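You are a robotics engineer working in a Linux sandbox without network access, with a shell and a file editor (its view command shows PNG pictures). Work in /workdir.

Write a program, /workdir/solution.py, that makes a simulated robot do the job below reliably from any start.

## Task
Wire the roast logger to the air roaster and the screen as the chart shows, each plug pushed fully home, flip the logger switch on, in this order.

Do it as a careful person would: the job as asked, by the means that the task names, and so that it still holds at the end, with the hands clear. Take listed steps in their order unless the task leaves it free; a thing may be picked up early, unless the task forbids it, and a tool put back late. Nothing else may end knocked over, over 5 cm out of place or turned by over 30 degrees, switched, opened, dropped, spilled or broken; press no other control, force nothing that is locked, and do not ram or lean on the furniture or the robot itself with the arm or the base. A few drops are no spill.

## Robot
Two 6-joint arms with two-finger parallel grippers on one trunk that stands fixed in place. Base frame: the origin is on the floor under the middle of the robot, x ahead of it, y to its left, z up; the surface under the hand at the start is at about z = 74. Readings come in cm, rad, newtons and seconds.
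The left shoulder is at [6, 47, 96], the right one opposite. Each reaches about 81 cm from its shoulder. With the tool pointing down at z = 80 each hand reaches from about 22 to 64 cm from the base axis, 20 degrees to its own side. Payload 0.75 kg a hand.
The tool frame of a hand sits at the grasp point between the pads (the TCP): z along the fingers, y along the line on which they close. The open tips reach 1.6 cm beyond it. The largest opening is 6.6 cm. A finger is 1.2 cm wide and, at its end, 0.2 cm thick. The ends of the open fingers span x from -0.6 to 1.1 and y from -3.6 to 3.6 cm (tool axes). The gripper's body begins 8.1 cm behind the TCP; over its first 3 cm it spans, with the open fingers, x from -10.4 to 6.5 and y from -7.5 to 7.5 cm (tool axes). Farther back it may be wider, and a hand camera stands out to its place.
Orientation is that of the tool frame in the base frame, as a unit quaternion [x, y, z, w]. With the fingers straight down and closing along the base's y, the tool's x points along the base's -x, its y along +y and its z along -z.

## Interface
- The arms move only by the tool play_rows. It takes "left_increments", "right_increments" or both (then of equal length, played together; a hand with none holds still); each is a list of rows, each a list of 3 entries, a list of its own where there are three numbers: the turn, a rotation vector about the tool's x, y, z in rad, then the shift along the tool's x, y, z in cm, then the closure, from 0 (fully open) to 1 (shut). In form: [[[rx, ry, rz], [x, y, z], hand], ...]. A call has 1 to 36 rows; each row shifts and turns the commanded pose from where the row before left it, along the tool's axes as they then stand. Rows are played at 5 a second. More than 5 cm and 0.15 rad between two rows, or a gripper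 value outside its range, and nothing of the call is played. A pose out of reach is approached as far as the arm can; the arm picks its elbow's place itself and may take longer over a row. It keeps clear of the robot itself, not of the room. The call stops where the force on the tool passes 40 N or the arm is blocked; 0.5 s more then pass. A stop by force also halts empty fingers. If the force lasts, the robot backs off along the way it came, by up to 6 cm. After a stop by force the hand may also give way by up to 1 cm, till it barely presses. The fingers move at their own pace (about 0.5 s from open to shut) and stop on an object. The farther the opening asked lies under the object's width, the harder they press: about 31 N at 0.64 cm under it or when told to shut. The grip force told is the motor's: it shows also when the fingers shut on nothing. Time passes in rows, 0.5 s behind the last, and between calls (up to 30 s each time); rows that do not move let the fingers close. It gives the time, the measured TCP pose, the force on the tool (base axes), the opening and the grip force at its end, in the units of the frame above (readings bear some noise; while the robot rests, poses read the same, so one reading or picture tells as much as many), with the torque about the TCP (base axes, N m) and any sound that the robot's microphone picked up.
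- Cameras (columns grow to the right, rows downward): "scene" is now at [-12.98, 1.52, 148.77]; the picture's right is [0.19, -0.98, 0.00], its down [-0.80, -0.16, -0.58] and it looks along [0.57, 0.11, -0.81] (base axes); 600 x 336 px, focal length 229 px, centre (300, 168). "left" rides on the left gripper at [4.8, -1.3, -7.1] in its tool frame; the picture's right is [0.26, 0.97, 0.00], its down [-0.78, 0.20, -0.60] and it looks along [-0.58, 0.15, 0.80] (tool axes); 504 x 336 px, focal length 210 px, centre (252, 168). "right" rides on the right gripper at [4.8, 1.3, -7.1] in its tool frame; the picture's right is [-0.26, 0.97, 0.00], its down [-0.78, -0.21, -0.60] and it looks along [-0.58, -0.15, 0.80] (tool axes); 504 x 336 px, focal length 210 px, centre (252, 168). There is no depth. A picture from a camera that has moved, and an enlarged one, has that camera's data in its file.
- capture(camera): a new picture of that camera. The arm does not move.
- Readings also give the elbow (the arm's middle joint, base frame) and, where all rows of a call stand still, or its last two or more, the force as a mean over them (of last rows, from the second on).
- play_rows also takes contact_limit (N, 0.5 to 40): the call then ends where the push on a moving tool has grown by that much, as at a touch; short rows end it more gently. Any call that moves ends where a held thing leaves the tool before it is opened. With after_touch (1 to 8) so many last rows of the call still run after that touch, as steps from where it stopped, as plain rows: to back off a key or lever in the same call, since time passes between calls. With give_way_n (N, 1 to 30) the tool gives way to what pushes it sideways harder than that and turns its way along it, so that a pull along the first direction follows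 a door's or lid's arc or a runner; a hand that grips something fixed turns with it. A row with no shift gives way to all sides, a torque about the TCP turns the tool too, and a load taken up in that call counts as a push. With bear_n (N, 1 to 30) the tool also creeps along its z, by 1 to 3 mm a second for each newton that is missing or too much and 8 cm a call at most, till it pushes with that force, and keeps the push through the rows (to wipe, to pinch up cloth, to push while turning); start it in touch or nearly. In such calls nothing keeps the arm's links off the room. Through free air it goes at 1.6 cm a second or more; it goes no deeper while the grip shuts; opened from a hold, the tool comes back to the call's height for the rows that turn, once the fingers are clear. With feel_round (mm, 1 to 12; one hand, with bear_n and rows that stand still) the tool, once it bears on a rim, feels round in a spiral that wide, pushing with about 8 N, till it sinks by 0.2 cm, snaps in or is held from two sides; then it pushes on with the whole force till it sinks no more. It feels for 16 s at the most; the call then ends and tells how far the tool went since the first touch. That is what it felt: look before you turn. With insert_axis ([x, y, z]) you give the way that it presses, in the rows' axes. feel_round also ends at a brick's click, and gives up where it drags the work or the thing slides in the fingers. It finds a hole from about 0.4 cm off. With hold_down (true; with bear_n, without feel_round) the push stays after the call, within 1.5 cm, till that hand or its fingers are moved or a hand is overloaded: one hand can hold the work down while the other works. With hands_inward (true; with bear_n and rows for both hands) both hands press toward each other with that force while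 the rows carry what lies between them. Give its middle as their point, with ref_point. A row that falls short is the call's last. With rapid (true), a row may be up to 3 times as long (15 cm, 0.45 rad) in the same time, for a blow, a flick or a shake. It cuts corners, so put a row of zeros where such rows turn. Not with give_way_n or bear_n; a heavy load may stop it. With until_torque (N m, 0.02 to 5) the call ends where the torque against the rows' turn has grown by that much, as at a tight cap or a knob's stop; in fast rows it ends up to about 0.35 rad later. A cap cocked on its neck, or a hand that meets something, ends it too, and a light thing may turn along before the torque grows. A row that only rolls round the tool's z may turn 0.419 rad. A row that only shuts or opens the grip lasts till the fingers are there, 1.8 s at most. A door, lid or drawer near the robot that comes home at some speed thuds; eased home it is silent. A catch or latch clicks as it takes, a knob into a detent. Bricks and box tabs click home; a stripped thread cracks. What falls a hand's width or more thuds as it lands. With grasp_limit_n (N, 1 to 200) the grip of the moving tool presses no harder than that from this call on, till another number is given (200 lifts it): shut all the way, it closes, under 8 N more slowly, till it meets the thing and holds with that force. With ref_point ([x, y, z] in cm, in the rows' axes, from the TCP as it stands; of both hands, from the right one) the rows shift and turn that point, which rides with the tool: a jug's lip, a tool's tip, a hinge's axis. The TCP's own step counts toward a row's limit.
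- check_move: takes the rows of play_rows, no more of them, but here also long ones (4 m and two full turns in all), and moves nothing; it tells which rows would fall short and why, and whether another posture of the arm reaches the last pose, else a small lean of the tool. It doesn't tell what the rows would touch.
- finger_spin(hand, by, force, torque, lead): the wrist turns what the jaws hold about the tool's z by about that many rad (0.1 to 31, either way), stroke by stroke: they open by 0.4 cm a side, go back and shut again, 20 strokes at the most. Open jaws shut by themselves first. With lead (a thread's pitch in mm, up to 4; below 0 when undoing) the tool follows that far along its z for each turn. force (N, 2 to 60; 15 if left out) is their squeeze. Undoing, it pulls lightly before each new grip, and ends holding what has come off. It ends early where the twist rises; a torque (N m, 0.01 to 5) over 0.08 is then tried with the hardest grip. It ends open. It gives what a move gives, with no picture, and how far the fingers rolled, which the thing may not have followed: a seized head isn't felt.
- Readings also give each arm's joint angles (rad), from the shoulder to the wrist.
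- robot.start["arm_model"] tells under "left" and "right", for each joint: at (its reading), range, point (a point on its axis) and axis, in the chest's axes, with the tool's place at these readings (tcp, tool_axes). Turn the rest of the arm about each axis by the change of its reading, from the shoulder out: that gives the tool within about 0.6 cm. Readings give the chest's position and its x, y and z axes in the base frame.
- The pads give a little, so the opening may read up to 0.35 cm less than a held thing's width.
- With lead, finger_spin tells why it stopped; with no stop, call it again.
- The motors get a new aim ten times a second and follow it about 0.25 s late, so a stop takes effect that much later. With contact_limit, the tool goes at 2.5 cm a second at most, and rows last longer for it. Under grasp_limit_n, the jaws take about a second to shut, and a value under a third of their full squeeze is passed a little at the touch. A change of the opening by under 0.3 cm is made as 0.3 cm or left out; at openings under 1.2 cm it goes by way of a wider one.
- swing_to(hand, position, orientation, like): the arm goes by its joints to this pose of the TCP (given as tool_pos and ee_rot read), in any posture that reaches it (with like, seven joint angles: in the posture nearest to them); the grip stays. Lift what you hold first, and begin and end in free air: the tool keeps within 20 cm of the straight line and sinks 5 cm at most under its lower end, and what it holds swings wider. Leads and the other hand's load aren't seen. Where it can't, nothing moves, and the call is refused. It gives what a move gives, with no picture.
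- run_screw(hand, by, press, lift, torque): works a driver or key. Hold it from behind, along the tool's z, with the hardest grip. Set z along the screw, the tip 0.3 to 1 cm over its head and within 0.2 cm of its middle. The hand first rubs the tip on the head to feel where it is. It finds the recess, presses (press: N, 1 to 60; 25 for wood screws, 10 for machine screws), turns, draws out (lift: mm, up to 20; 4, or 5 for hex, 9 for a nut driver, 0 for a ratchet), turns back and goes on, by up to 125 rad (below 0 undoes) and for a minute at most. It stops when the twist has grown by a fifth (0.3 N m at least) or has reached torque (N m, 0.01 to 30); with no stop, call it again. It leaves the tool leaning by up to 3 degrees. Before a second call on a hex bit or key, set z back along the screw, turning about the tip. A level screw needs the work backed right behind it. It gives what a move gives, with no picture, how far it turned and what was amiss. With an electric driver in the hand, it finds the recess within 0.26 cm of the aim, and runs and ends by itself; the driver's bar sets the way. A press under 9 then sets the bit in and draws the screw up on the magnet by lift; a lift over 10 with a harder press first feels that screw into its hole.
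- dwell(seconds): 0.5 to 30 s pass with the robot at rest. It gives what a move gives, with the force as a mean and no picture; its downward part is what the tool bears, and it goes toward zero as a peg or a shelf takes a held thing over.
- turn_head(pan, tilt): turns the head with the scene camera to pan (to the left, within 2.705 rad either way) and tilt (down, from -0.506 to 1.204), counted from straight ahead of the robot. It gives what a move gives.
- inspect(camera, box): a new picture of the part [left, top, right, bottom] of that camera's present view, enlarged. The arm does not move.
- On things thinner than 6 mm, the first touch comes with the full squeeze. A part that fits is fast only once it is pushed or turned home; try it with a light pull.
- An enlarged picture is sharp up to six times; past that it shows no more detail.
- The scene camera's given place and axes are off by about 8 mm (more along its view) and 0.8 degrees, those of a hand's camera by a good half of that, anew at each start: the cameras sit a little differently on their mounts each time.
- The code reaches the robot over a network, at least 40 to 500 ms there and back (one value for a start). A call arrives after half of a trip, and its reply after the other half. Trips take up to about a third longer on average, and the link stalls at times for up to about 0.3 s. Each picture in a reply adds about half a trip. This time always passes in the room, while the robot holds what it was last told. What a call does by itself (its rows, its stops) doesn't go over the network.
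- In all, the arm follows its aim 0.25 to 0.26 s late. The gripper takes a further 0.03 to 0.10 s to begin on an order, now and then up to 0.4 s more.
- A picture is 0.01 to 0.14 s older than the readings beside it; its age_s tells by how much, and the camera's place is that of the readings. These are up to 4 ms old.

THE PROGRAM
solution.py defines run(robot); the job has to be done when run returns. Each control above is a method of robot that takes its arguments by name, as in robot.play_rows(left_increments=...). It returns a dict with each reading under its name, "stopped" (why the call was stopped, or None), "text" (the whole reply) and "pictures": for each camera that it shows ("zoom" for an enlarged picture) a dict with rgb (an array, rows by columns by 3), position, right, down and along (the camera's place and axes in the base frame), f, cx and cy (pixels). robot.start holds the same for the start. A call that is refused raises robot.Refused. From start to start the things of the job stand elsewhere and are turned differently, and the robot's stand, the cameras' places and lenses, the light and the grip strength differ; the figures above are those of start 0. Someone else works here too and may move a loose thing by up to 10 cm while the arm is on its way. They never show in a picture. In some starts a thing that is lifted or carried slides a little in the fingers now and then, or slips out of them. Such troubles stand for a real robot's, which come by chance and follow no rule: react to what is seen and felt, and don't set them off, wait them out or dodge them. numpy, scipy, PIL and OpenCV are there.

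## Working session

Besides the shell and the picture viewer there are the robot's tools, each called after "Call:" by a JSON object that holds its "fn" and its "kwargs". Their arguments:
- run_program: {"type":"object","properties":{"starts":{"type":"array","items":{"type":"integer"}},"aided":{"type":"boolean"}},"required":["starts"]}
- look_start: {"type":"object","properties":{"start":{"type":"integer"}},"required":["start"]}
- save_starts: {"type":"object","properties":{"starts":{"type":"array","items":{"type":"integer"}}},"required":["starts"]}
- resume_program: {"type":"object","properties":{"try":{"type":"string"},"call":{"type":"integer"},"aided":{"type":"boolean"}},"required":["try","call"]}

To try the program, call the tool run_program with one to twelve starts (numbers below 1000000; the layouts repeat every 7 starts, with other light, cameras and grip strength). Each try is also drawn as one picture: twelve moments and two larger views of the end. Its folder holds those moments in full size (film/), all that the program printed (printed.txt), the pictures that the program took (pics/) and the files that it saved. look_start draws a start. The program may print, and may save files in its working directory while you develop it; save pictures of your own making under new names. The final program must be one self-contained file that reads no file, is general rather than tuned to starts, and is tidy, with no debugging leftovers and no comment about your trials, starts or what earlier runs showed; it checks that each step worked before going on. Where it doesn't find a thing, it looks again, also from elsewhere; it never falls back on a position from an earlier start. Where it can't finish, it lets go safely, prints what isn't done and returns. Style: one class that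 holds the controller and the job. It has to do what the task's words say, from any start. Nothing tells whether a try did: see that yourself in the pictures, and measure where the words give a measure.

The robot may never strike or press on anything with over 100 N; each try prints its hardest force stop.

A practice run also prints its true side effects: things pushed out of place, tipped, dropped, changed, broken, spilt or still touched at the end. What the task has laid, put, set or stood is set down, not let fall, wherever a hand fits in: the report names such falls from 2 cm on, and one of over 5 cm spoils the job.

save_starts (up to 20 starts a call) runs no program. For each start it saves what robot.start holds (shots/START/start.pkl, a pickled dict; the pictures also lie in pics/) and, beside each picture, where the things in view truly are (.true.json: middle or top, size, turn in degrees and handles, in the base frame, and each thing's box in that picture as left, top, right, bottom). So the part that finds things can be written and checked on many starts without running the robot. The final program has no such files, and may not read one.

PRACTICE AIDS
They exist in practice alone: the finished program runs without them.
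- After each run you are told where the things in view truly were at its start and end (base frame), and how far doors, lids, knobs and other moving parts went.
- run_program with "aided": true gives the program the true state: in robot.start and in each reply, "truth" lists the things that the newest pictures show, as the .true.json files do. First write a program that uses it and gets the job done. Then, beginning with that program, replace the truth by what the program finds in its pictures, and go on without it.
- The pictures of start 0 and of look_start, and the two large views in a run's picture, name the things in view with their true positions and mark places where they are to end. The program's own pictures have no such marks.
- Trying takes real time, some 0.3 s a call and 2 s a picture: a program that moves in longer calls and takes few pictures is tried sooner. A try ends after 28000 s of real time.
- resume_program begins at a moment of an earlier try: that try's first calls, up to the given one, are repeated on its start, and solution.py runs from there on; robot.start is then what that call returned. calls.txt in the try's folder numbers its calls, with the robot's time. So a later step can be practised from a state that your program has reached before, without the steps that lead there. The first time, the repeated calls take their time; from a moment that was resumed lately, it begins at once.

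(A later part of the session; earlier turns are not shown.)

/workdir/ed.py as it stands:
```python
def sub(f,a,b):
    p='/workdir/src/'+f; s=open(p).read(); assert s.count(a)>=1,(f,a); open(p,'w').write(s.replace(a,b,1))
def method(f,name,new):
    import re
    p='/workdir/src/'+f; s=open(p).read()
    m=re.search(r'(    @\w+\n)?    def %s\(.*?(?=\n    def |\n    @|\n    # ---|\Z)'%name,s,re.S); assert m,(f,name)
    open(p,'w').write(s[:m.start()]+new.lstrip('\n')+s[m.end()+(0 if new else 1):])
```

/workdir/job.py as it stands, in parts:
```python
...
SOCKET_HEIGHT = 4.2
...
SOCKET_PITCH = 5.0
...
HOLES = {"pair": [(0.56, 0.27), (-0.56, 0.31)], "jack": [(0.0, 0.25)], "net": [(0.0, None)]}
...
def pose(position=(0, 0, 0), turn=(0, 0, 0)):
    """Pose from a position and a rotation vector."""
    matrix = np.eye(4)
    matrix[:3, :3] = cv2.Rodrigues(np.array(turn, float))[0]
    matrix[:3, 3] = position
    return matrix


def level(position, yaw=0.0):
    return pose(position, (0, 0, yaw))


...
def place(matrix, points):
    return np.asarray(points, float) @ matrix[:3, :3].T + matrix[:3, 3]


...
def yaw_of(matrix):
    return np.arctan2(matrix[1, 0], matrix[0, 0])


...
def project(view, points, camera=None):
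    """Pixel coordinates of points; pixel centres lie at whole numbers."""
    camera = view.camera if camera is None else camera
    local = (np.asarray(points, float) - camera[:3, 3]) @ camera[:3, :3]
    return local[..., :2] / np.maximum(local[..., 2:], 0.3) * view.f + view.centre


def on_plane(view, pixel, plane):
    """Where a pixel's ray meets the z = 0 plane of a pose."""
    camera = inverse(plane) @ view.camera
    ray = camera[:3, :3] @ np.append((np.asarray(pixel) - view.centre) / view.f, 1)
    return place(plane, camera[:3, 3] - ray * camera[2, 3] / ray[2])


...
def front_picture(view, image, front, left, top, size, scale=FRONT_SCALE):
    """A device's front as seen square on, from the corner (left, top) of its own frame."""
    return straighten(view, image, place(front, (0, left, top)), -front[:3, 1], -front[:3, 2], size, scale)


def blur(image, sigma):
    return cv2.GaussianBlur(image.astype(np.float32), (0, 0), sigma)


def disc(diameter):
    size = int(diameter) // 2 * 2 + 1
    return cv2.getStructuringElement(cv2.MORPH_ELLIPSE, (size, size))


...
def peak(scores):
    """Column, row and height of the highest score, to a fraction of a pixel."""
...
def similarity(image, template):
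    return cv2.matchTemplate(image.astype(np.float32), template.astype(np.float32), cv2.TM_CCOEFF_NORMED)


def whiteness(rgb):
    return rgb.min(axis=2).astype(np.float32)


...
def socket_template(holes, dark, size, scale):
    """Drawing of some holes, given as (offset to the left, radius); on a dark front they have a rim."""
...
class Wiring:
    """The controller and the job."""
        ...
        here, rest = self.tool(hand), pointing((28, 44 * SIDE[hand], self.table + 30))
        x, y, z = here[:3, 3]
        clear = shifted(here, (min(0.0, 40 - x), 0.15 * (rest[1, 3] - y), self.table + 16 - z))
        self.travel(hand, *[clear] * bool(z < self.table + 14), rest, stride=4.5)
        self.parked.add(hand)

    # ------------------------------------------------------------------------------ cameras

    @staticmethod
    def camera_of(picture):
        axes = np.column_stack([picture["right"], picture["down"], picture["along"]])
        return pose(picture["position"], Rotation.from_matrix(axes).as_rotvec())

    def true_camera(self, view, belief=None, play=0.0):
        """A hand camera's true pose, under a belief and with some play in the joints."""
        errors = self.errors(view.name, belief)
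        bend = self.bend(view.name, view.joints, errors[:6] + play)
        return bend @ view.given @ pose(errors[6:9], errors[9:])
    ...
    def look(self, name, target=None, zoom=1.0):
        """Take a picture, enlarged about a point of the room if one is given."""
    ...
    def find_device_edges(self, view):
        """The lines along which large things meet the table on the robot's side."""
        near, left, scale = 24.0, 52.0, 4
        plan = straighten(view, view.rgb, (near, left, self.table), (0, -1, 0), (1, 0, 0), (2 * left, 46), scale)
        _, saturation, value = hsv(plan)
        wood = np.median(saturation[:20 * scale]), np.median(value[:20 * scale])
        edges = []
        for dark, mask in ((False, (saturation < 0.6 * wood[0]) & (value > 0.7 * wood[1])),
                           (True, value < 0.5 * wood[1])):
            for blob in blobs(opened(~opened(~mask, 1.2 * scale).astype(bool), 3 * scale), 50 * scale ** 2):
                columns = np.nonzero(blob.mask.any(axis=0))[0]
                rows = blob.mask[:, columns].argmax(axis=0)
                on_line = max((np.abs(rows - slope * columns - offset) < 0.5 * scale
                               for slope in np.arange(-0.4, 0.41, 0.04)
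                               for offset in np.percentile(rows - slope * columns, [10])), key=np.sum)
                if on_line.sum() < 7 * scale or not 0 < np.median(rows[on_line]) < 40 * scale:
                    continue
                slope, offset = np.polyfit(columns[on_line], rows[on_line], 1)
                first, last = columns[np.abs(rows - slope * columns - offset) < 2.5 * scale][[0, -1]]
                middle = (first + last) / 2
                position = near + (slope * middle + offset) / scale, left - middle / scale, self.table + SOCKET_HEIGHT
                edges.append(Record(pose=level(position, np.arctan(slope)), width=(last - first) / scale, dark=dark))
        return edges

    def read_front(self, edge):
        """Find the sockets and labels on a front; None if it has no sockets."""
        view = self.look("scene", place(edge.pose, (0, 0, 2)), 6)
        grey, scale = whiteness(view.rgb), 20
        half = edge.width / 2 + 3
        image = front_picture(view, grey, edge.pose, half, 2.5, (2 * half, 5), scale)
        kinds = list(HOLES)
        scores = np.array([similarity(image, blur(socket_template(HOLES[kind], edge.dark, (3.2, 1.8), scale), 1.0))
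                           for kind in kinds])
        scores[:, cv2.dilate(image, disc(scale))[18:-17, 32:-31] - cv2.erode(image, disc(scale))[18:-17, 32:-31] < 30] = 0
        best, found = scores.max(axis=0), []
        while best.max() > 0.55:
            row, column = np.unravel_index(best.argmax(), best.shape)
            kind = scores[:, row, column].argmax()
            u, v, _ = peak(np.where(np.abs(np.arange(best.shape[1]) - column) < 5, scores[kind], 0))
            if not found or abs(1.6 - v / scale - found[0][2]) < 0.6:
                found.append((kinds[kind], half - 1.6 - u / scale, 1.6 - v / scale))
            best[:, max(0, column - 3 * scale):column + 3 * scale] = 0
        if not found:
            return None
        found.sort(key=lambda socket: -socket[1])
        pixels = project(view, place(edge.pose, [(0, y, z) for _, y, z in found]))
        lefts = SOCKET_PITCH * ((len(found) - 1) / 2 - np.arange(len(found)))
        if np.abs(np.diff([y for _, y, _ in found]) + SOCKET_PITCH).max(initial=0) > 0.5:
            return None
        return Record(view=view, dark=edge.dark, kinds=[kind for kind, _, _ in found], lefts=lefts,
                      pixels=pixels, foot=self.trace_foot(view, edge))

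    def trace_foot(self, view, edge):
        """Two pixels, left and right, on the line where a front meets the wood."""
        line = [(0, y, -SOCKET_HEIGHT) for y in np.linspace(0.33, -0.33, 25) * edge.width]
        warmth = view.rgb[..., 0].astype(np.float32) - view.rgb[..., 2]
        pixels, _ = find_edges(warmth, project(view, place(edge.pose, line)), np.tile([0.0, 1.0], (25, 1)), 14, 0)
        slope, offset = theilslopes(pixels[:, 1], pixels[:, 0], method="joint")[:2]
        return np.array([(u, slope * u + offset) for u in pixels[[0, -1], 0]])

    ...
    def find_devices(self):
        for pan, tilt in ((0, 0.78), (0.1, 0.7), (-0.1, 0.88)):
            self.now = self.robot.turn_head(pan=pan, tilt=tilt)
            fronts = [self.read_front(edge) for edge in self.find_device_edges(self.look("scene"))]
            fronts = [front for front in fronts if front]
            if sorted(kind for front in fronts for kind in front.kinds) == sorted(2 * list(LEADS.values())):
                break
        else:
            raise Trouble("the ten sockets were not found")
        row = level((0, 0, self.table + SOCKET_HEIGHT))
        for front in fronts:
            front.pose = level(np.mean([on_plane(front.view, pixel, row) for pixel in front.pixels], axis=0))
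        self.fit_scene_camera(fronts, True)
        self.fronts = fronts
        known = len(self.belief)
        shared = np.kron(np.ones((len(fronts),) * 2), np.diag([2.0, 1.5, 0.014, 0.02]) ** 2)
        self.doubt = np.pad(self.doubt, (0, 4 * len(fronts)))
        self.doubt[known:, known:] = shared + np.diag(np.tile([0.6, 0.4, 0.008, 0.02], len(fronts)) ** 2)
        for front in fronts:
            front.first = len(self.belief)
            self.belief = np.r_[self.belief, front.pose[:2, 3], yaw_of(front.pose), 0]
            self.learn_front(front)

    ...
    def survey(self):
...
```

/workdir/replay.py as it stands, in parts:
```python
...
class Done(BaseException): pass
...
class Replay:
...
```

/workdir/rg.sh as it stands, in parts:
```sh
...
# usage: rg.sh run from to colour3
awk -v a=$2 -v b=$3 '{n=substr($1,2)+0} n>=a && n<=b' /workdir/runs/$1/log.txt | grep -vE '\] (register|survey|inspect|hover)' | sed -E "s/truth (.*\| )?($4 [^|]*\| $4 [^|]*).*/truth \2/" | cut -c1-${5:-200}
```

View /workdir/v/a.png

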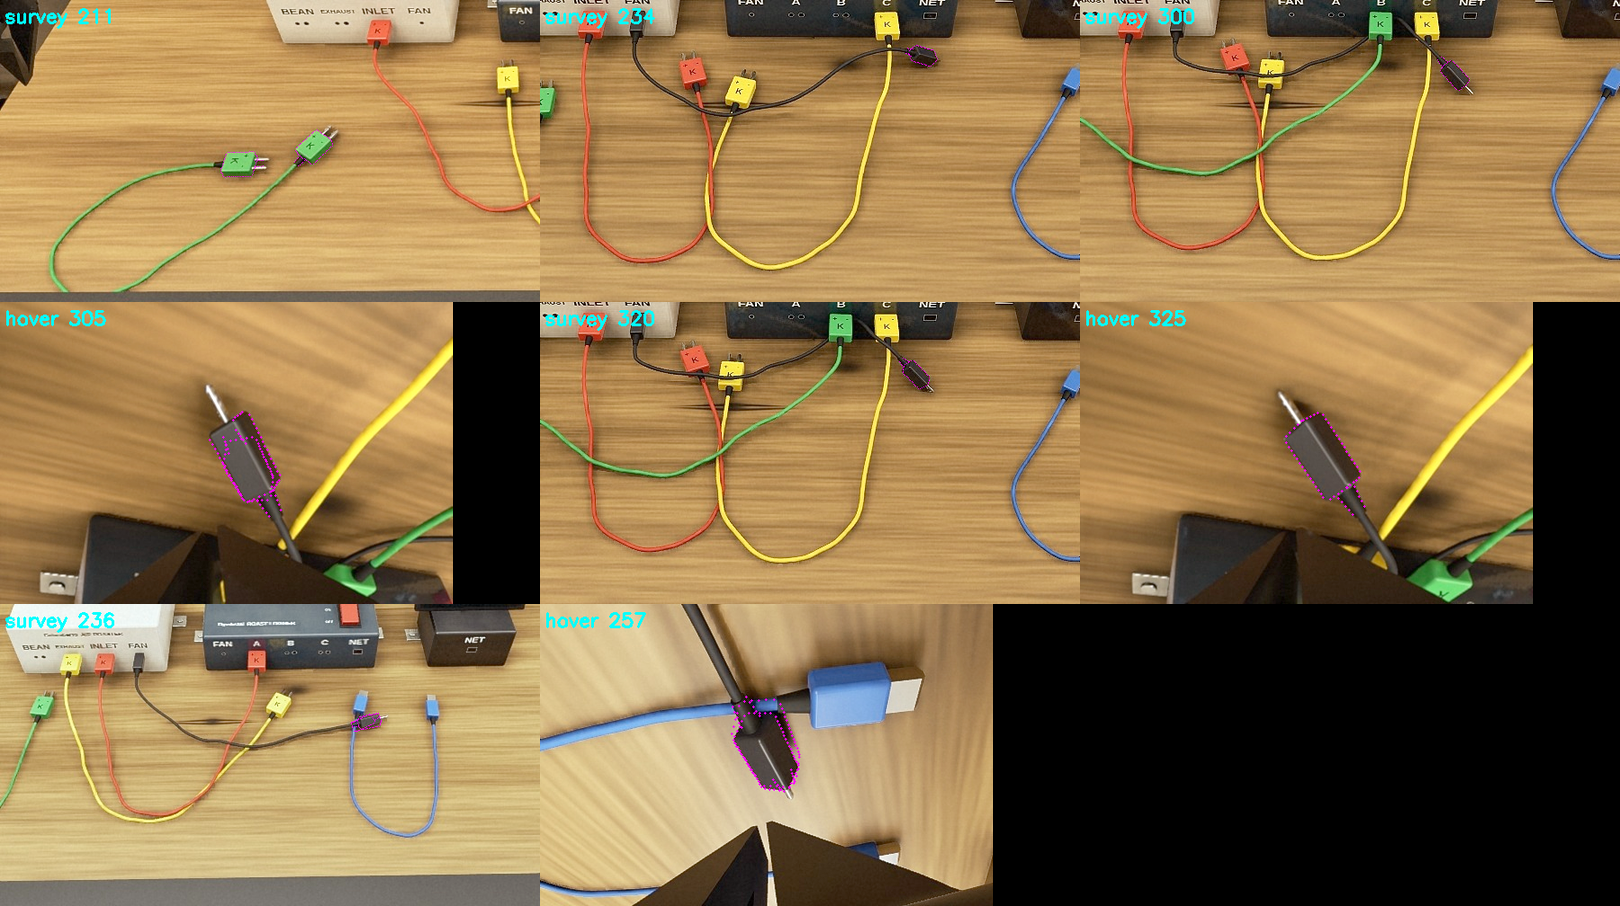

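```bash
cd /workdir && cat > /tmp/e.py <<'E'
from ed import *
# ---- sockets: wider window, best row
method('c_survey.py','read_front','''
    def read_front(self, edge):
        """Find the sockets on a front, as the best row of marks that keep their pitch; None if there are none."""
        view = self.look("scene", place(edge.pose, (0, 0, 1.5)), 6)
        scale, half, top, kinds = 20, edge.width / 2 + 3, 3.0, list(HOLES)
        image = front_picture(view, whiteness(view.rgb), edge.pose, half, top, (2 * half, 9), scale)
        scores = np.array([similarity(image, blur(socket_template(HOLES[kind], edge.dark, (3.2, 1.8), scale), 1.0))
                           for kind in kinds])
        scores[:, cv2.morphologyEx(image, cv2.MORPH_GRADIENT, disc(scale))[18:-17, 32:-31] < 30] = 0
        best, marks = scores.max(axis=0), []
        for row, column in np.argwhere((best > 0.55) & (best == ndimage.maximum_filter(best, (scale, 3 * scale)))):
            kind = scores[:, row, column].argmax()
            u, v, score = peak(np.pad(scores[kind], 1)[row:row + 3, column:column + 3])
            marks.append(Record(kind=kinds[kind], y=half - 1.6 - (column + u - 1) / scale,
                                z=top - 0.9 - (row + v - 1) / scale, score=score))
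        rows = [[mark] for mark in marks]
        for row in rows:
            for mark in sorted(marks, key=lambda mark: -mark.y):
                if abs(row[-1].y - mark.y - SOCKET_PITCH) < 0.5 and abs(row[-1].z - mark.z) < 0.6:
                    row.append(mark)
        if not rows:
            return None
        row = max(rows, key=lambda row: sum(mark.score - 0.5 for mark in row))
        pixels = project(view, place(edge.pose, [(0, mark.y, mark.z) for mark in row]))
        points = np.array([on_plane(view, pixel, level((0, 0, self.table + SOCKET_HEIGHT))) for pixel in pixels])
        yaw = np.arctan2(*(points[0] - points[-1])[:2] * (-1, 1)) if len(row) > 1 else yaw_of(edge.pose)
        front = Record(view=view, dark=edge.dark, kinds=[mark.kind for mark in row], pixels=pixels,
                       lefts=SOCKET_PITCH * ((len(row) - 1) / 2 - np.arange(len(row))), pose=level(points.mean(axis=0), yaw))
        front.foot = self.trace_foot(view, front.pose, edge.width)
        return front
''')
sub('c_survey.py','def trace_foot(self, view, edge):','@staticmethod\n    def trace_foot(view, front, width):')
sub('c_survey.py','* edge.width]\n        warmth','* width]\n        warmth')
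sub('c_survey.py','project(view, place(edge.pose, line))','project(view, place(front, line))')
sub('c_survey.py','''        row = level((0, 0, self.table + SOCKET_HEIGHT))
        for front in fronts:
            front.pose = level(np.mean([on_plane(front.view, pixel, row) for pixel in front.pixels], axis=0))
''','')
sub('c_survey.py','saturation < 0.6 * wood[0]) & (value > 0.7 * wood[1])','saturation < 0.7 * wood[0]) & (value > 0.7 * wood[1])')
E
python3 /tmp/e.py; ./build.sh x_cls.py x_job.py; cat > t19.py <<'E'
import sys
from replay import *
from job import *
class T(Wiring):
    def read_front(s,edge):
        f=Wiring.read_front(s,edge); s.out.append('%.1f>%s %s'%(edge.pose[0,3],f and '%.1f,%.3f'%(f.pose[0,3],yaw_of(f.pose)),f and ''.join(k[0] for k in f.kinds))); return f
    def read_chart(s):
        print(run,' | '.join(s.out),'=>',' '.join('%.1f,%.1f,%.3f'%(*f.pose[:2,3],yaw_of(f.pose)) for f in s.fronts)); raise Done()
for run in sys.argv[1:]:
    t=T(Replay('/workdir/runs/'+run,30)); t.out=[]
    try: t.survey()
    except Trouble as e: print(run,repr(e),t.out)
    except Done as e:
        if e.args: print(run,e,t.out)
E
python3 t19.py 029_start2{0,1,2,3,4,5,6} 022_start1{5,7,8,9} 020_start1{4,6}
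```

```text
029_start20 56.0>55.6,-0.004 pppj | 55.8>55.5,-0.004 jpppn | 55.8>55.4,-0.006 n => 54.4,27.0,0.000 54.4,-3.0,-0.000 54.4,-30.0,0.000
029_start21 53.4>52.9,0.009 pppj | 53.5>53.2,0.011 jpppn | 53.8>53.4,0.000 n => 53.1,27.0,0.000 53.1,-3.0,0.001 53.1,-30.0,0.001
029_start22 53.5>53.2,0.000 pppj | 53.5>53.2,0.001 jpppn | 53.8>53.2,0.000 n => 52.2,27.1,0.004 52.3,-2.9,0.005 52.4,-29.9,0.006
029_start23 52.8>52.2,-0.000 pppj | 52.5>52.2,-0.000 jpppn | 52.7>52.2,-0.013 n => 54.2,26.1,0.005 54.3,-3.9,0.005 54.4,-30.9,0.005
029_start24 54.0>53.6,-0.009 pppj | 53.5>53.3,-0.008 jpppn | 53.5>53.1,0.000 n => 52.9,26.0,-0.002 52.8,-4.0,-0.001 52.7,-31.0,0.001
029_start25 53.7>53.4,0.021 pppj | 55.2>54.6,0.035 n | 54.4>54.0,0.021 jpppn => 54.3,26.9,0.006 54.7,-30.1,0.007 54.5,-3.1,0.007
029_start26 56.5>55.6,-0.008 pppj | 55.8>55.4,-0.008 jpppn | 55.5>55.2,-0.029 n => 55.2,26.4,0.003 55.3,-3.6,0.004 55.4,-30.6,0.004
022_start15 (7, 'turn_head', 'inspect') ['54.8>54.2,0.011 pppj', '54.9>54.7,0.007 n', '55.3>None None']
022_start17 (7, 'turn_head', 'inspect') ['54.5>54.0,-0.005 pppj', '54.2>53.8,0.001 n', '54.2>None None']
022_start18 (7, 'turn_head', 'inspect') ['55.6>55.0,0.007 pppj', '55.6>55.3,-0.002 n', '55.9>None None']
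022_start19 (7, 'turn_head', 'inspect') ['51.8>51.3,0.014 pppj', '51.9>None None', '52.5>None None']
020_start14 58.5>57.9,0.005 pppj | 58.5>58.1,0.004 jpppn | 58.7>58.2,0.001 n => 57.0,26.6,0.000 57.0,-3.4,-0.000 57.0,-30.4,0.001
020_start16 (7, 'turn_head', 'inspect') ['56.7>56.3,-0.004 pppj', '56.7>56.1,-0.002 n', '56.6>None None']
```

```bash
cd /workdir && ls && wc -l src/*.py && cat src/a_head.py
```

```text
__pycache__
base.py
build.sh
dev.py
dims.pkl
dims.py
ed.py
facestudy.py
facestudy2.py
finger.py
holds_029_start20.pkl
holds_029_start21.pkl
holds_029_start22.pkl
holds_029_start23.pkl
holds_029_start24.pkl
holds_029_start25.pkl
job.py
job_020.py
kin.py
lg.sh
mkhold.py
mkstate.py
mkw.py
mont.py
paths.pkl
pics
replay.py
rg.sh
runs
shots
slides_bla.pkl
slides_yel.pkl
solution.py
src
src_017
src_020
src_022
src_029
start0
state.py
stiff.pkl
stiff14.pkl
study.pkl
study3.py
study4.py
sv.py
t1.py
t10.py
t10b.py
t11.py
t12.py
t13.py
t14.py
t15.py
t16.py
t17.py
t18.py
t19.py
t2.py
t20.py
t21.py
t22.py
t23.py
t24.py
t25.py
t26.py
t27.py
t28.py
t29.py
t3.py
t30.py
t31.py
t32.py
t33.py
t34.py
t35.py
t36.py
t37.py
t4.py
t5.py
t6.py
t7.py
t8.py
t9.py
v
vis.py
vw.py
w16.pkl
w18.pkl
w20_14.pkl
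w20_16.pkl
w21.pkl
x_a.py
x_cls.py
x_ins.py
x_job.py
x_plugs.py
x_survey.py
  429 src/a_head.py
  262 src/b_arm.py
  410 src/c_survey.py
  179 src/d_plugs.py
  196 src/e_take.py
  158 src/f_insert.py
   43 src/g_switch.py
  128 src/h_job.py
    3 src/y_note.py
 1808 total
"""Wire the roast logger to the roaster and the screen as the chart shows, then switch it on.

Lengths are in cm and angles in rad. A pose is a 4x4 matrix. The frames of a device's front and of
a plug both have x along the way the plug goes in, y to the left and z up.
"""
from functools import cache
from itertools import product
from types import SimpleNamespace as Record

import cv2
import numpy as np
from scipy import ndimage
from scipy.optimize import linear_sum_assignment
from scipy.spatial.transform import Rotation
from scipy.stats import theilslopes

HANDS = ("left", "right")
SIDE = {"left": 1.0, "right": -1.0}
JOINTS = [0, 1, 3, 4, 5, 6]
TABLE_Z = 74.0
STIFFNESS = np.array([7800, 21000, 24000, 4300, 8000, 3000])  # of the joints, in N cm per rad
SLACK = np.array([4.5, 12, 6.5, 0.5, 2.5, 4]) / 1000  # how far friction lets each joint trail its aim
FULL_OPENING = 6.6
LEAN = np.radians(24)
FINGERTIP = (0.256, 0.0, 1.6)  # the middle of the fingers' ends, in the tool frame

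# The equipment: sockets stand in a row, each under its label.
SOCKET_HEIGHT = 4.2
CASE_HEIGHT = 10.2
ROCKER_HEIGHT = 9.1
SOCKET_PITCH = 5.0
LABEL_RISE = 2.2
HOLES = {"pair": [(0.56, 0.27), (-0.56, 0.31)], "jack": [(0.0, 0.25)], "net": [(0.0, None)]}
LEADS = {"green": "pair", "yellow": "pair", "red": "pair", "black": "jack", "blue": "net"}
# A plug's frame lies in the middle of its body's front. Behind the body comes a black sleeve.
PLUGS = {"pair": Record(body=(3.2, 2.5, 1.3), nose=(1.5, 1.55, 0.45), gloss=[0.05]),
         "jack": Record(body=(3.0, 1.4, 1.4), nose=(1.4, 0.35, 0.35), gloss=[0.28, 0.05]),
         "net": Record(body=(2.8, 1.6, 1.4), nose=(1.3, 1.2, 0.85), gloss=[0.05])}
ROUNDING = 0.2
CORD_LENGTH = 45.0
SLEEVE = Record(length=1.25, wide=0.415, narrow=0.265)
HUES = {"red": 3, "yellow": 27, "green": 60, "blue": 108}
ROCKING = np.array([(0, 0), (0, 1), (0, -1), (1, -1), (1, 1), (-1, 1), (-1, -1), (0, 0)])  # to the left and up
FRONT_SCALE = 40  # pixels per cm in straightened pictures of a front


class Trouble(Exception):
    """A step did not work."""


# ---------------------------------------------------------------------------------- geometry

def pose(position=(0, 0, 0), turn=(0, 0, 0)):
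    """Pose from a position and a rotation vector."""
    matrix = np.eye(4)
    matrix[:3, :3] = cv2.Rodrigues(np.array(turn, float))[0]
    matrix[:3, 3] = position
    return matrix


def level(position, yaw=0.0):
    return pose(position, (0, 0, yaw))


def inverse(matrix):
    return np.linalg.inv(matrix)


def place(matrix, points):
    return np.asarray(points, float) @ matrix[:3, :3].T + matrix[:3, 3]


def turn_of(matrix):
    return Rotation.from_matrix(matrix[:3, :3]).as_rotvec()


def yaw_of(matrix):
    return np.arctan2(matrix[1, 0], matrix[0, 0])


def wrap(angle):
    return (angle + np.pi) % (2 * np.pi) - np.pi


def shifted(matrix, shift):
    return pose(shift) @ matrix


def pointing(position, yaw=0.0, lean=0.0):
    """Tool pose with the fingers down, leaning forward by lean in the direction yaw."""
    return level(position, yaw) @ pose(turn=(0, np.pi - lean, 0))


def fuse(mean, cov, residual, active=None, rounds=4):
    """Robust iterated Kalman update; residual(x) is in units of its own standard deviation."""
    x = mean.copy()
    for k in range(rounds):
        r = residual(x)
        slope = np.zeros((len(r), len(x)))
        for i in range(len(x)) if active is None else active:
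            probe = x.copy()
            probe[i] += 1e-5
            slope[:, i] = (residual(probe) - r) / 1e-5
        spread = 1 + (r / 2) ** 2 if k else np.ones(len(r))
        gain = np.linalg.solve(slope @ cov @ slope.T + np.diag(spread), slope @ cov).T
        x = mean + gain @ (slope @ (x - mean) - r)
    after = cov - gain @ slope @ cov
    return x, (after + after.T) / 2


# ---------------------------------------------------------------------------------- pictures

def project(view, points, camera=None):
    """Pixel coordinates of points; pixel centres lie at whole numbers."""
    camera = view.camera if camera is None else camera
    local = (np.asarray(points, float) - camera[:3, 3]) @ camera[:3, :3]
    return local[..., :2] / np.maximum(local[..., 2:], 0.3) * view.f + view.centre


def on_plane(view, pixel, plane):
    """Where a pixel's ray meets the z = 0 plane of a pose."""
    camera = inverse(plane) @ view.camera
    ray = camera[:3, :3] @ np.append((np.asarray(pixel) - view.centre) / view.f, 1)
    return place(plane, camera[:3, 3] - ray * camera[2, 3] / ray[2])


def straighten(view, image, corner, across, down, size, scale, border=cv2.BORDER_REPLICATE):
    """Resample a picture on a plane: size in cm from the corner, scale in pixels per cm."""
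    across, down = np.asarray(across) / scale, np.asarray(down) / scale
    first = np.asarray(corner) + (across + down) / 2 - view.camera[:3, 3]
    lens = np.array([[view.f, 0, view.centre[0]], [0, view.f, view.centre[1]], [0, 0, 1]])
    warp = lens @ view.camera[:3, :3].T @ np.column_stack([across, down, first])
    shape = int(round(size[0] * scale)), int(round(size[1] * scale))
    return cv2.warpPerspective(image, warp, shape, borderMode=border,
                               flags=cv2.INTER_LINEAR | cv2.WARP_INVERSE_MAP)


def front_picture(view, image, front, left, top, size, scale=FRONT_SCALE):
    """A device's front as seen square on, from the corner (left, top) of its own frame."""
    return straighten(view, image, place(front, (0, left, top)), -front[:3, 1], -front[:3, 2], size, scale)


def blur(image, sigma):
    return cv2.GaussianBlur(image.astype(np.float32), (0, 0), sigma)


def disc(diameter):
    size = int(diameter) // 2 * 2 + 1
    return cv2.getStructuringElement(cv2.MORPH_ELLIPSE, (size, size))


def opened(mask, diameter):
    return cv2.morphologyEx(mask.astype(np.uint8), cv2.MORPH_OPEN, disc(diameter))


def blobs(mask, least=1):
    """Connected parts of a mask, the largest first."""
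    count, labels, stats, centres = cv2.connectedComponentsWithStats(mask.astype(np.uint8))
    found = [Record(mask=labels == i, box=stats[i, :4], area=stats[i, 4], centre=centres[i])
             for i in range(1, count) if stats[i, 4] >= least]
    return sorted(found, key=lambda blob: -blob.area)


def peak(scores):
    """Column, row and height of the highest score, to a fraction of a pixel."""
    row, column = np.unravel_index(scores.argmax(), scores.shape)
    if not (0 < column < scores.shape[1] - 1 and 0 < row < scores.shape[0] - 1):
        return column, row, -1.0
    (a, b, c), (d, _, e) = scores[row, column - 1:column + 2], scores[row - 1:row + 2, column]
    return column + (a - c) / (2 * (a - 2 * b + c) - 1e-9), row + (d - e) / (2 * (d - 2 * b + e) - 1e-9), b


def similarity(image, template):
    return cv2.matchTemplate(image.astype(np.float32), template.astype(np.float32), cv2.TM_CCOEFF_NORMED)


def whiteness(rgb):
    return rgb.min(axis=2).astype(np.float32)


def hsv(rgb):
    hue, saturation, value = np.moveaxis(cv2.cvtColor(rgb, cv2.COLOR_RGB2HSV).astype(np.float32), 2, 0)
    return hue, saturation / 255, value


def colour_masks(rgb):
    """For each lead's colour, a mask of the pixels that show it; what may be a shadow counts as half black."""
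    hue, saturation, value = channels = hsv(rgb)
    wooden = (np.abs(hue - 17) < 7) & (saturation > 0.3) & (value > 0.6 * np.percentile(value, 80))
    wood_hue, wood_saturation, wood_value = (np.median(channel[wooden]) if wooden.any() else 0 for channel in channels)
    matt = (value < 0.7 * wood_value) & (saturation < 0.42)
    glossy = (value < 0.9 * wood_value) & (saturation < 0.45 * wood_saturation)
    masks = {"black": np.maximum(0.7 * (value < 0.4 * wood_value), matt | glossy)}
    for colour, width, pale, dark in (("red", 6, 0.42, 70), ("yellow", 7, 0.28, 70), ("green", 20, 0.24, 35), ("blue", 14, 0.3, 55)):
        masks[colour] = (np.abs((hue - HUES[colour] + 90) % 180 - 90) <= width) & (saturation > pale) & (value > dark)
    masks["yellow"] &= hue >= wood_hue + np.where(saturation > 0.9 * wood_saturation, 3.5, 5.5)
    return masks


def other_cords(view, colour):
    """Mask of the coloured cords and plugs that may hide a plug of this colour."""
    return np.any([opened(mask, 2) for shade, mask in view.masks.items() if shade not in (colour, "black")], axis=0)


def socket_template(holes, dark, size, scale):
    """Drawing of some holes, given as (offset to the left, radius); on a dark front they have a rim."""
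    width, height = int(size[0] * scale), int(size[1] * scale)
    across, down = np.meshgrid((np.arange(4 * width) - 2 * width + 0.5) / (4 * scale),
                               (np.arange(4 * height) - 2 * height + 0.5) / (4 * scale))
    outside = np.min([np.hypot(across + left, down) - radius if radius else
                      np.maximum(np.abs(across) - 0.64, np.abs(down) - 0.475) for left, radius in holes], axis=0)
    drawing = np.select([outside < 0, outside < 0.06], [0.0, 1.0], 0.15 if dark else 1.0)
    return cv2.resize(drawing.astype(np.float32), (width, height), interpolation=cv2.INTER_AREA)


def word_shape(ink):
    """A word cut out and scaled to a common size, with its ratio of width to height."""
    mask = ink > 0.5 * np.percentile(ink, 99.5)
    rows, columns = np.nonzero(mask.any(axis=1))[0], np.nonzero(mask.any(axis=0))[0]
    cut = ink[rows[0]:rows[-1] + 1, columns[0]:columns[-1] + 1]
    picture = blur(cv2.resize(cut, (96, 24), interpolation=cv2.INTER_AREA), 1.0)
    return Record(picture=picture, ratio=cut.shape[1] / cut.shape[0])


def word_likeness(a, b):
    return float(similarity(a.picture, b.picture)[0, 0]) - 0.5 * abs(np.log(a.ratio / b.ratio))


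def find_edges(image, points, normals, reach, least):
    """For each point, the step up in the image along its normal: the pixel, and whether there is one.

    In an image of several channels, any change counts as a step."""
    steps = np.arange(-reach - 2, reach + 2.01, 0.25)
    path = points[:, None] + steps[None, :, None] * normals[:, None]
    profiles = [ndimage.map_coordinates(channel, [path[..., 1], path[..., 0]], order=1, mode="nearest")
                for channel in np.moveaxis(np.atleast_3d(image), 2, 0)]
    rises = 4 * ndimage.gaussian_filter1d(profiles, 4, axis=2, order=1, mode="nearest")
    rise = rises[0] if image.ndim == 2 else np.linalg.norm(rises, axis=0)
    best = (rise * np.exp(-0.5 * (steps / reach) ** 2)).argmax(axis=1)
    inside = ((points > 2) & (points < np.array(image.shape[1::-1]) - 3)).all(axis=1)
    return points + steps[best, None] * normals, inside & (rise[np.arange(len(best)), best] > least)


def centre_edges(rgb, points, normals):
    """Move points that lie near edges to where the colour is half way from one side's to the other's."""
    steps = np.arange(-2.5, 2.51, 0.25)
    for _ in range(2):
        path = (points[:, None] + steps[None, :, None] * normals[:, None]).astype(np.float32)
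        profile = cv2.remap(rgb.astype(np.float32), path[..., 0], path[..., 1], cv2.INTER_LINEAR)
        change = profile[:, -4:].mean(axis=1) - profile[:, :4].mean(axis=1)
        rise = np.clip(np.einsum("nkc,nc->nk", np.gradient(profile, axis=1), change), 0, None) ** 2 + 1e-6
        points = points + np.clip(rise @ steps / rise.sum(axis=1), -1, 1)[:, None] * normals
    return points


def finger_outline(side, opening):
    """Corners of a finger's outline in the tool frame: front edge, tip, rear edge."""
    corners = np.array([[-1.171, 0.222, -1.4], [-0.235, 0, 1.6], [0.748, 0, 1.6],
                        [0.748, 0.154, 1.6], [1.174, 0.954, -0.4]])
    return (corners + (0, opening / 2, 0)) * (1, side, 1)


def finger_hull(side, opening):
    """Points in the tool frame that span a finger."""
    corners = [(x, y, 1.6) for x in (-0.235, 0.748) for y in (0, 0.154)]
    corners += [(x, y, -5.4) for x in (-2.42, 2.24) for y in (0.5, 3.0)]
    return (np.array(corners) + (0, opening / 2, 0)) * (1, side, 1)


@cache
def gripper_hull():
    """Points in the tool frame that span the half open fingers, their rail, the bracket and the camera."""
    rest = [(x, side * y, z) for side in (-1, 1)
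            for x, y, z in ((-2.5, 7.5, -8.1), (3.0, 7.5, -8.1), (-10.4, 2.0, -10.6), (6.5, 3.5, -7.1))]
    fingers = np.array([finger_hull(side, 3.5) for side in (-1, 1)])
    return np.vstack([*np.linspace(fingers[:, :4], fingers[:, 4:], 8).reshape(-1, 3), *rest])


def paint_hull(mask, pixels, value=1):
    corners = cv2.convexHull(np.clip(pixels, -3000, 3000).astype(np.float32))
    cv2.fillConvexPoly(mask, np.round(corners * 16).astype(np.int32), value, shift=4)


def covers(corners, pixels):
    """Which pixels lie within the hull of some corners."""
    hull = cv2.convexHull(corners.astype(np.float32))
    return np.array([cv2.pointPolygonTest(hull, (float(u), float(v)), False) >= 0 for u, v in pixels])


def tint(rgb, colour, on_wood):
    """A picture in which a plug of this colour is higher than the wood, by about 0.4.

    Black may look lighter or darker than other backgrounds, so there all three channels are kept."""
    if colour == "black" and not on_wood:
        return 0.7 * np.log(blur(rgb, 0.9) + 12)
    red, green, blue = np.moveaxis(blur(rgb, 0.6), 2, 0)
    if colour == "black":
        return -0.5 * np.log(np.maximum(2 * red - blue, 0) + 50)
    more, less, whole = {"green": (green, red, green + red), "blue": (blue, red, blue + red),
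                         "red": (red, green, green + red), "yellow": (green, blue, red)}[colour]
    return (more - less) / (whole + 20)


def box_corners(first, size):
    """Corners of a box that lies round the x axis, from first on."""
    return np.array(list(product((0, 1), (-0.5, 0.5), (-0.5, 0.5)))) * size + (first, 0, 0)


def cone_points(first, last, first_radius, last_radius):
    turns = np.linspace(0, 2 * np.pi, 12, endpoint=False)
    return np.array([(x, radius * np.cos(turn), radius * np.sin(turn))
                     for x, radius in ((first, first_radius), (last, last_radius)) for turn in turns])


def plug_parts(shape):
    """Points that span a plug's body, its sleeve and the beginning of its cord."""
    rear = -shape.body[0]
    return (box_corners(rear, shape.body), cone_points(rear, rear - SLEEVE.length, SLEEVE.wide, SLEEVE.narrow),
            cone_points(rear, rear - 4, SLEEVE.wide + 0.08, 0.5))


def grazing(eye, point, along, radius, gloss):
    """The two normals at which a round edge ends in the sight of an eye; a glossy one ends earlier,
    where it begins to mirror what lies behind it."""
    sight = (eye - point) - along * ((eye - point) @ along)
    distance = np.linalg.norm(sight)
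    facing = min(1.0, (radius + gloss * np.linalg.norm(eye - point)) / distance)
    return [(facing * sight + side * np.sqrt(1 - facing ** 2) * np.cross(along, sight)) / distance for side in (-1, 1)]


def plug_outline(shape, eye, gloss):
    """Points on the outline of a plug as seen from an eye, each with its edge's direction, its normal
    and whether it lies on the sleeve."""
    samples = []
    middle, inner = np.array([-shape.body[0] / 2, 0, 0]), np.array(shape.body) / 2 - ROUNDING
    for signs in product((-1, 0, 1), repeat=3):
        if signs.count(0) == 1:
            along, centre = np.eye(3)[signs.index(0)], middle + inner * signs
            for normal in grazing(eye, centre, along, ROUNDING, gloss):
                if (normal * signs >= 0).all():
                    half = inner @ along
                    samples += [(centre + t * along + ROUNDING * normal, along, normal, (0, 0, 0))
                                for t in np.linspace(-half, half, int(12 * half))]
    for t in np.linspace(0.15, 0.85, 5):
        along, centre = np.eye(3)[0], np.array([-shape.body[0] - t * SLEEVE.length, 0, 0])
        radius = SLEEVE.wide + t * (SLEEVE.narrow - SLEEVE.wide)
        samples += [(centre + radius * normal, along, normal, (1, 1, 1)) for normal in grazing(eye, centre, along, radius, 0)]
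    points, along, normals, sleeve = np.array(samples).transpose(1, 0, 2)
    return points, along, normals, sleeve[:, 0] > 0


def cover(view, colour, plug):
    """How well a plug's outline encloses the pixels of its colour: 1 if they fill it and none spill over."""
    shape = PLUGS[LEADS[colour]]
    body, _, cord = plug_parts(shape)
    zones = np.zeros_like(view.hidden)
    for zone, part in enumerate((box_corners(-shape.body[0] - 0.3, np.add(shape.body, 0.6)), body, cord), 1):
        paint_hull(zones, project(view, place(plug, part)), zone)
    zones[view.hidden > 0] = 0
    around, within = (view.masks[colour][zones == zone] for zone in (1, 2))
    return within.sum() / (within.size + 1) - around.sum() / (around.size + 1)


def cord_over(view, plug, first):
    """The angle between a plug and another cord that runs over its top, from x = first on; None if there is none."""
    _, width, height = shape_of(plug).body
    top, own = areas = np.zeros((2, *view.hidden.shape), np.uint8)
    parts = box_corners(first, (0.6 - first, width - 0.3, 0)) + (0, 0, height / 2), plug_parts(shape_of(plug))[2]
    for area, part in zip(areas, parts):
        paint_hull(area, project(view, place(plug.pose, part)))
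    detail = view.f / np.linalg.norm(view.camera[:3, 3] - middle_of(plug))
    body = np.zeros_like(top)
    paint_hull(body, project(view, place(plug.pose, plug_parts(shape_of(plug))[0])))
    black = opened(view.masks["black"] > np.maximum(0.6, view.masks[plug.colour]), 0.3 * detail)
    black &= cv2.erode(body, disc(0.4 * detail)) > own
    pixels = np.argwhere(((other_cords(view, plug.colour) | black) & top) > view.hidden)[:, ::-1]
    if len(pixels) < 0.2 * detail ** 2:
        return None
    along = np.diff(project(view, place(plug.pose, [(-3, 0, 0), (0, 0, 0)])), axis=0)[0]
    return np.arctan2(np.std(pixels @ (along[1], -along[0])), np.std(pixels @ along))


def shape_of(thing):
    return PLUGS[LEADS[thing.colour]]


def middle_of(plug):
    return place(plug.pose, (-shape_of(plug).body[0] / 2, 0, 0))


def apart(plug, other):
    return np.linalg.norm(middle_of(plug) - middle_of(other))


def alike(plug, other):
    """Whether two sightings show one plug in one pose."""
    return plug.colour == other.colour and apart(plug, other) < 2 and plug.pose[:3, 0] @ other.pose[:3, 0] > 0.85


def grip_on(plug, lean, turn=0.0):
    """The tool's pose in the frame of a plug that it holds by the sides, its fingertips just off the table."""
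    length, _, height = shape_of(plug).body
    return pointing((0.3 * np.cos(turn) - length / 2, 0, 0.35 - height / 2), turn, lean) @ inverse(pose(FINGERTIP))


def pinch_behind(plug, lean, turn):
    """The tool's pose in the frame of a plug whose cord it pinches just behind the sleeve."""
    length, _, height = shape_of(plug).body
    return pointing((-length - 2.1, 0, 0.15 - height / 2), turn, lean) @ inverse(pose(FINGERTIP))


def cord_between(first, second):
    """Points in plan along a slack cord and the plugs at its ends."""
    fronts, tails = (np.array([place(end, (x, 0, 0))[:2] for end in (first, second)]) for x in (0, -4.3))
    span = np.linalg.norm(tails[0] - tails[1])
    slack = 0.14 * np.sqrt(max(0.0, CORD_LENGTH ** 2 - span ** 2))
    bends = tails + slack * (tails - fronts) + 0.27 * span / CORD_LENGTH * (tails[::-1] - tails)
    t = np.linspace(0, 1, 40)[:, None]
    cord = (1 - t) ** 3 * tails[0] + 3 * t * (1 - t) * ((1 - t) * bends[0] + t * bends[1]) + t ** 3 * tails[1]
    return np.vstack([(fronts[0] + tails[0]) / 2, cord, (fronts[1] + tails[1]) / 2])


def distinct(plugs):
    """The best of each group of sightings of one plug, in the order of their scores."""
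    kept = []
    for plug in sorted(plugs, key=lambda plug: -plug.score):
        if all(apart(plug, other) > 1.3 for other in kept):
            kept.append(plug)
    return kept
```

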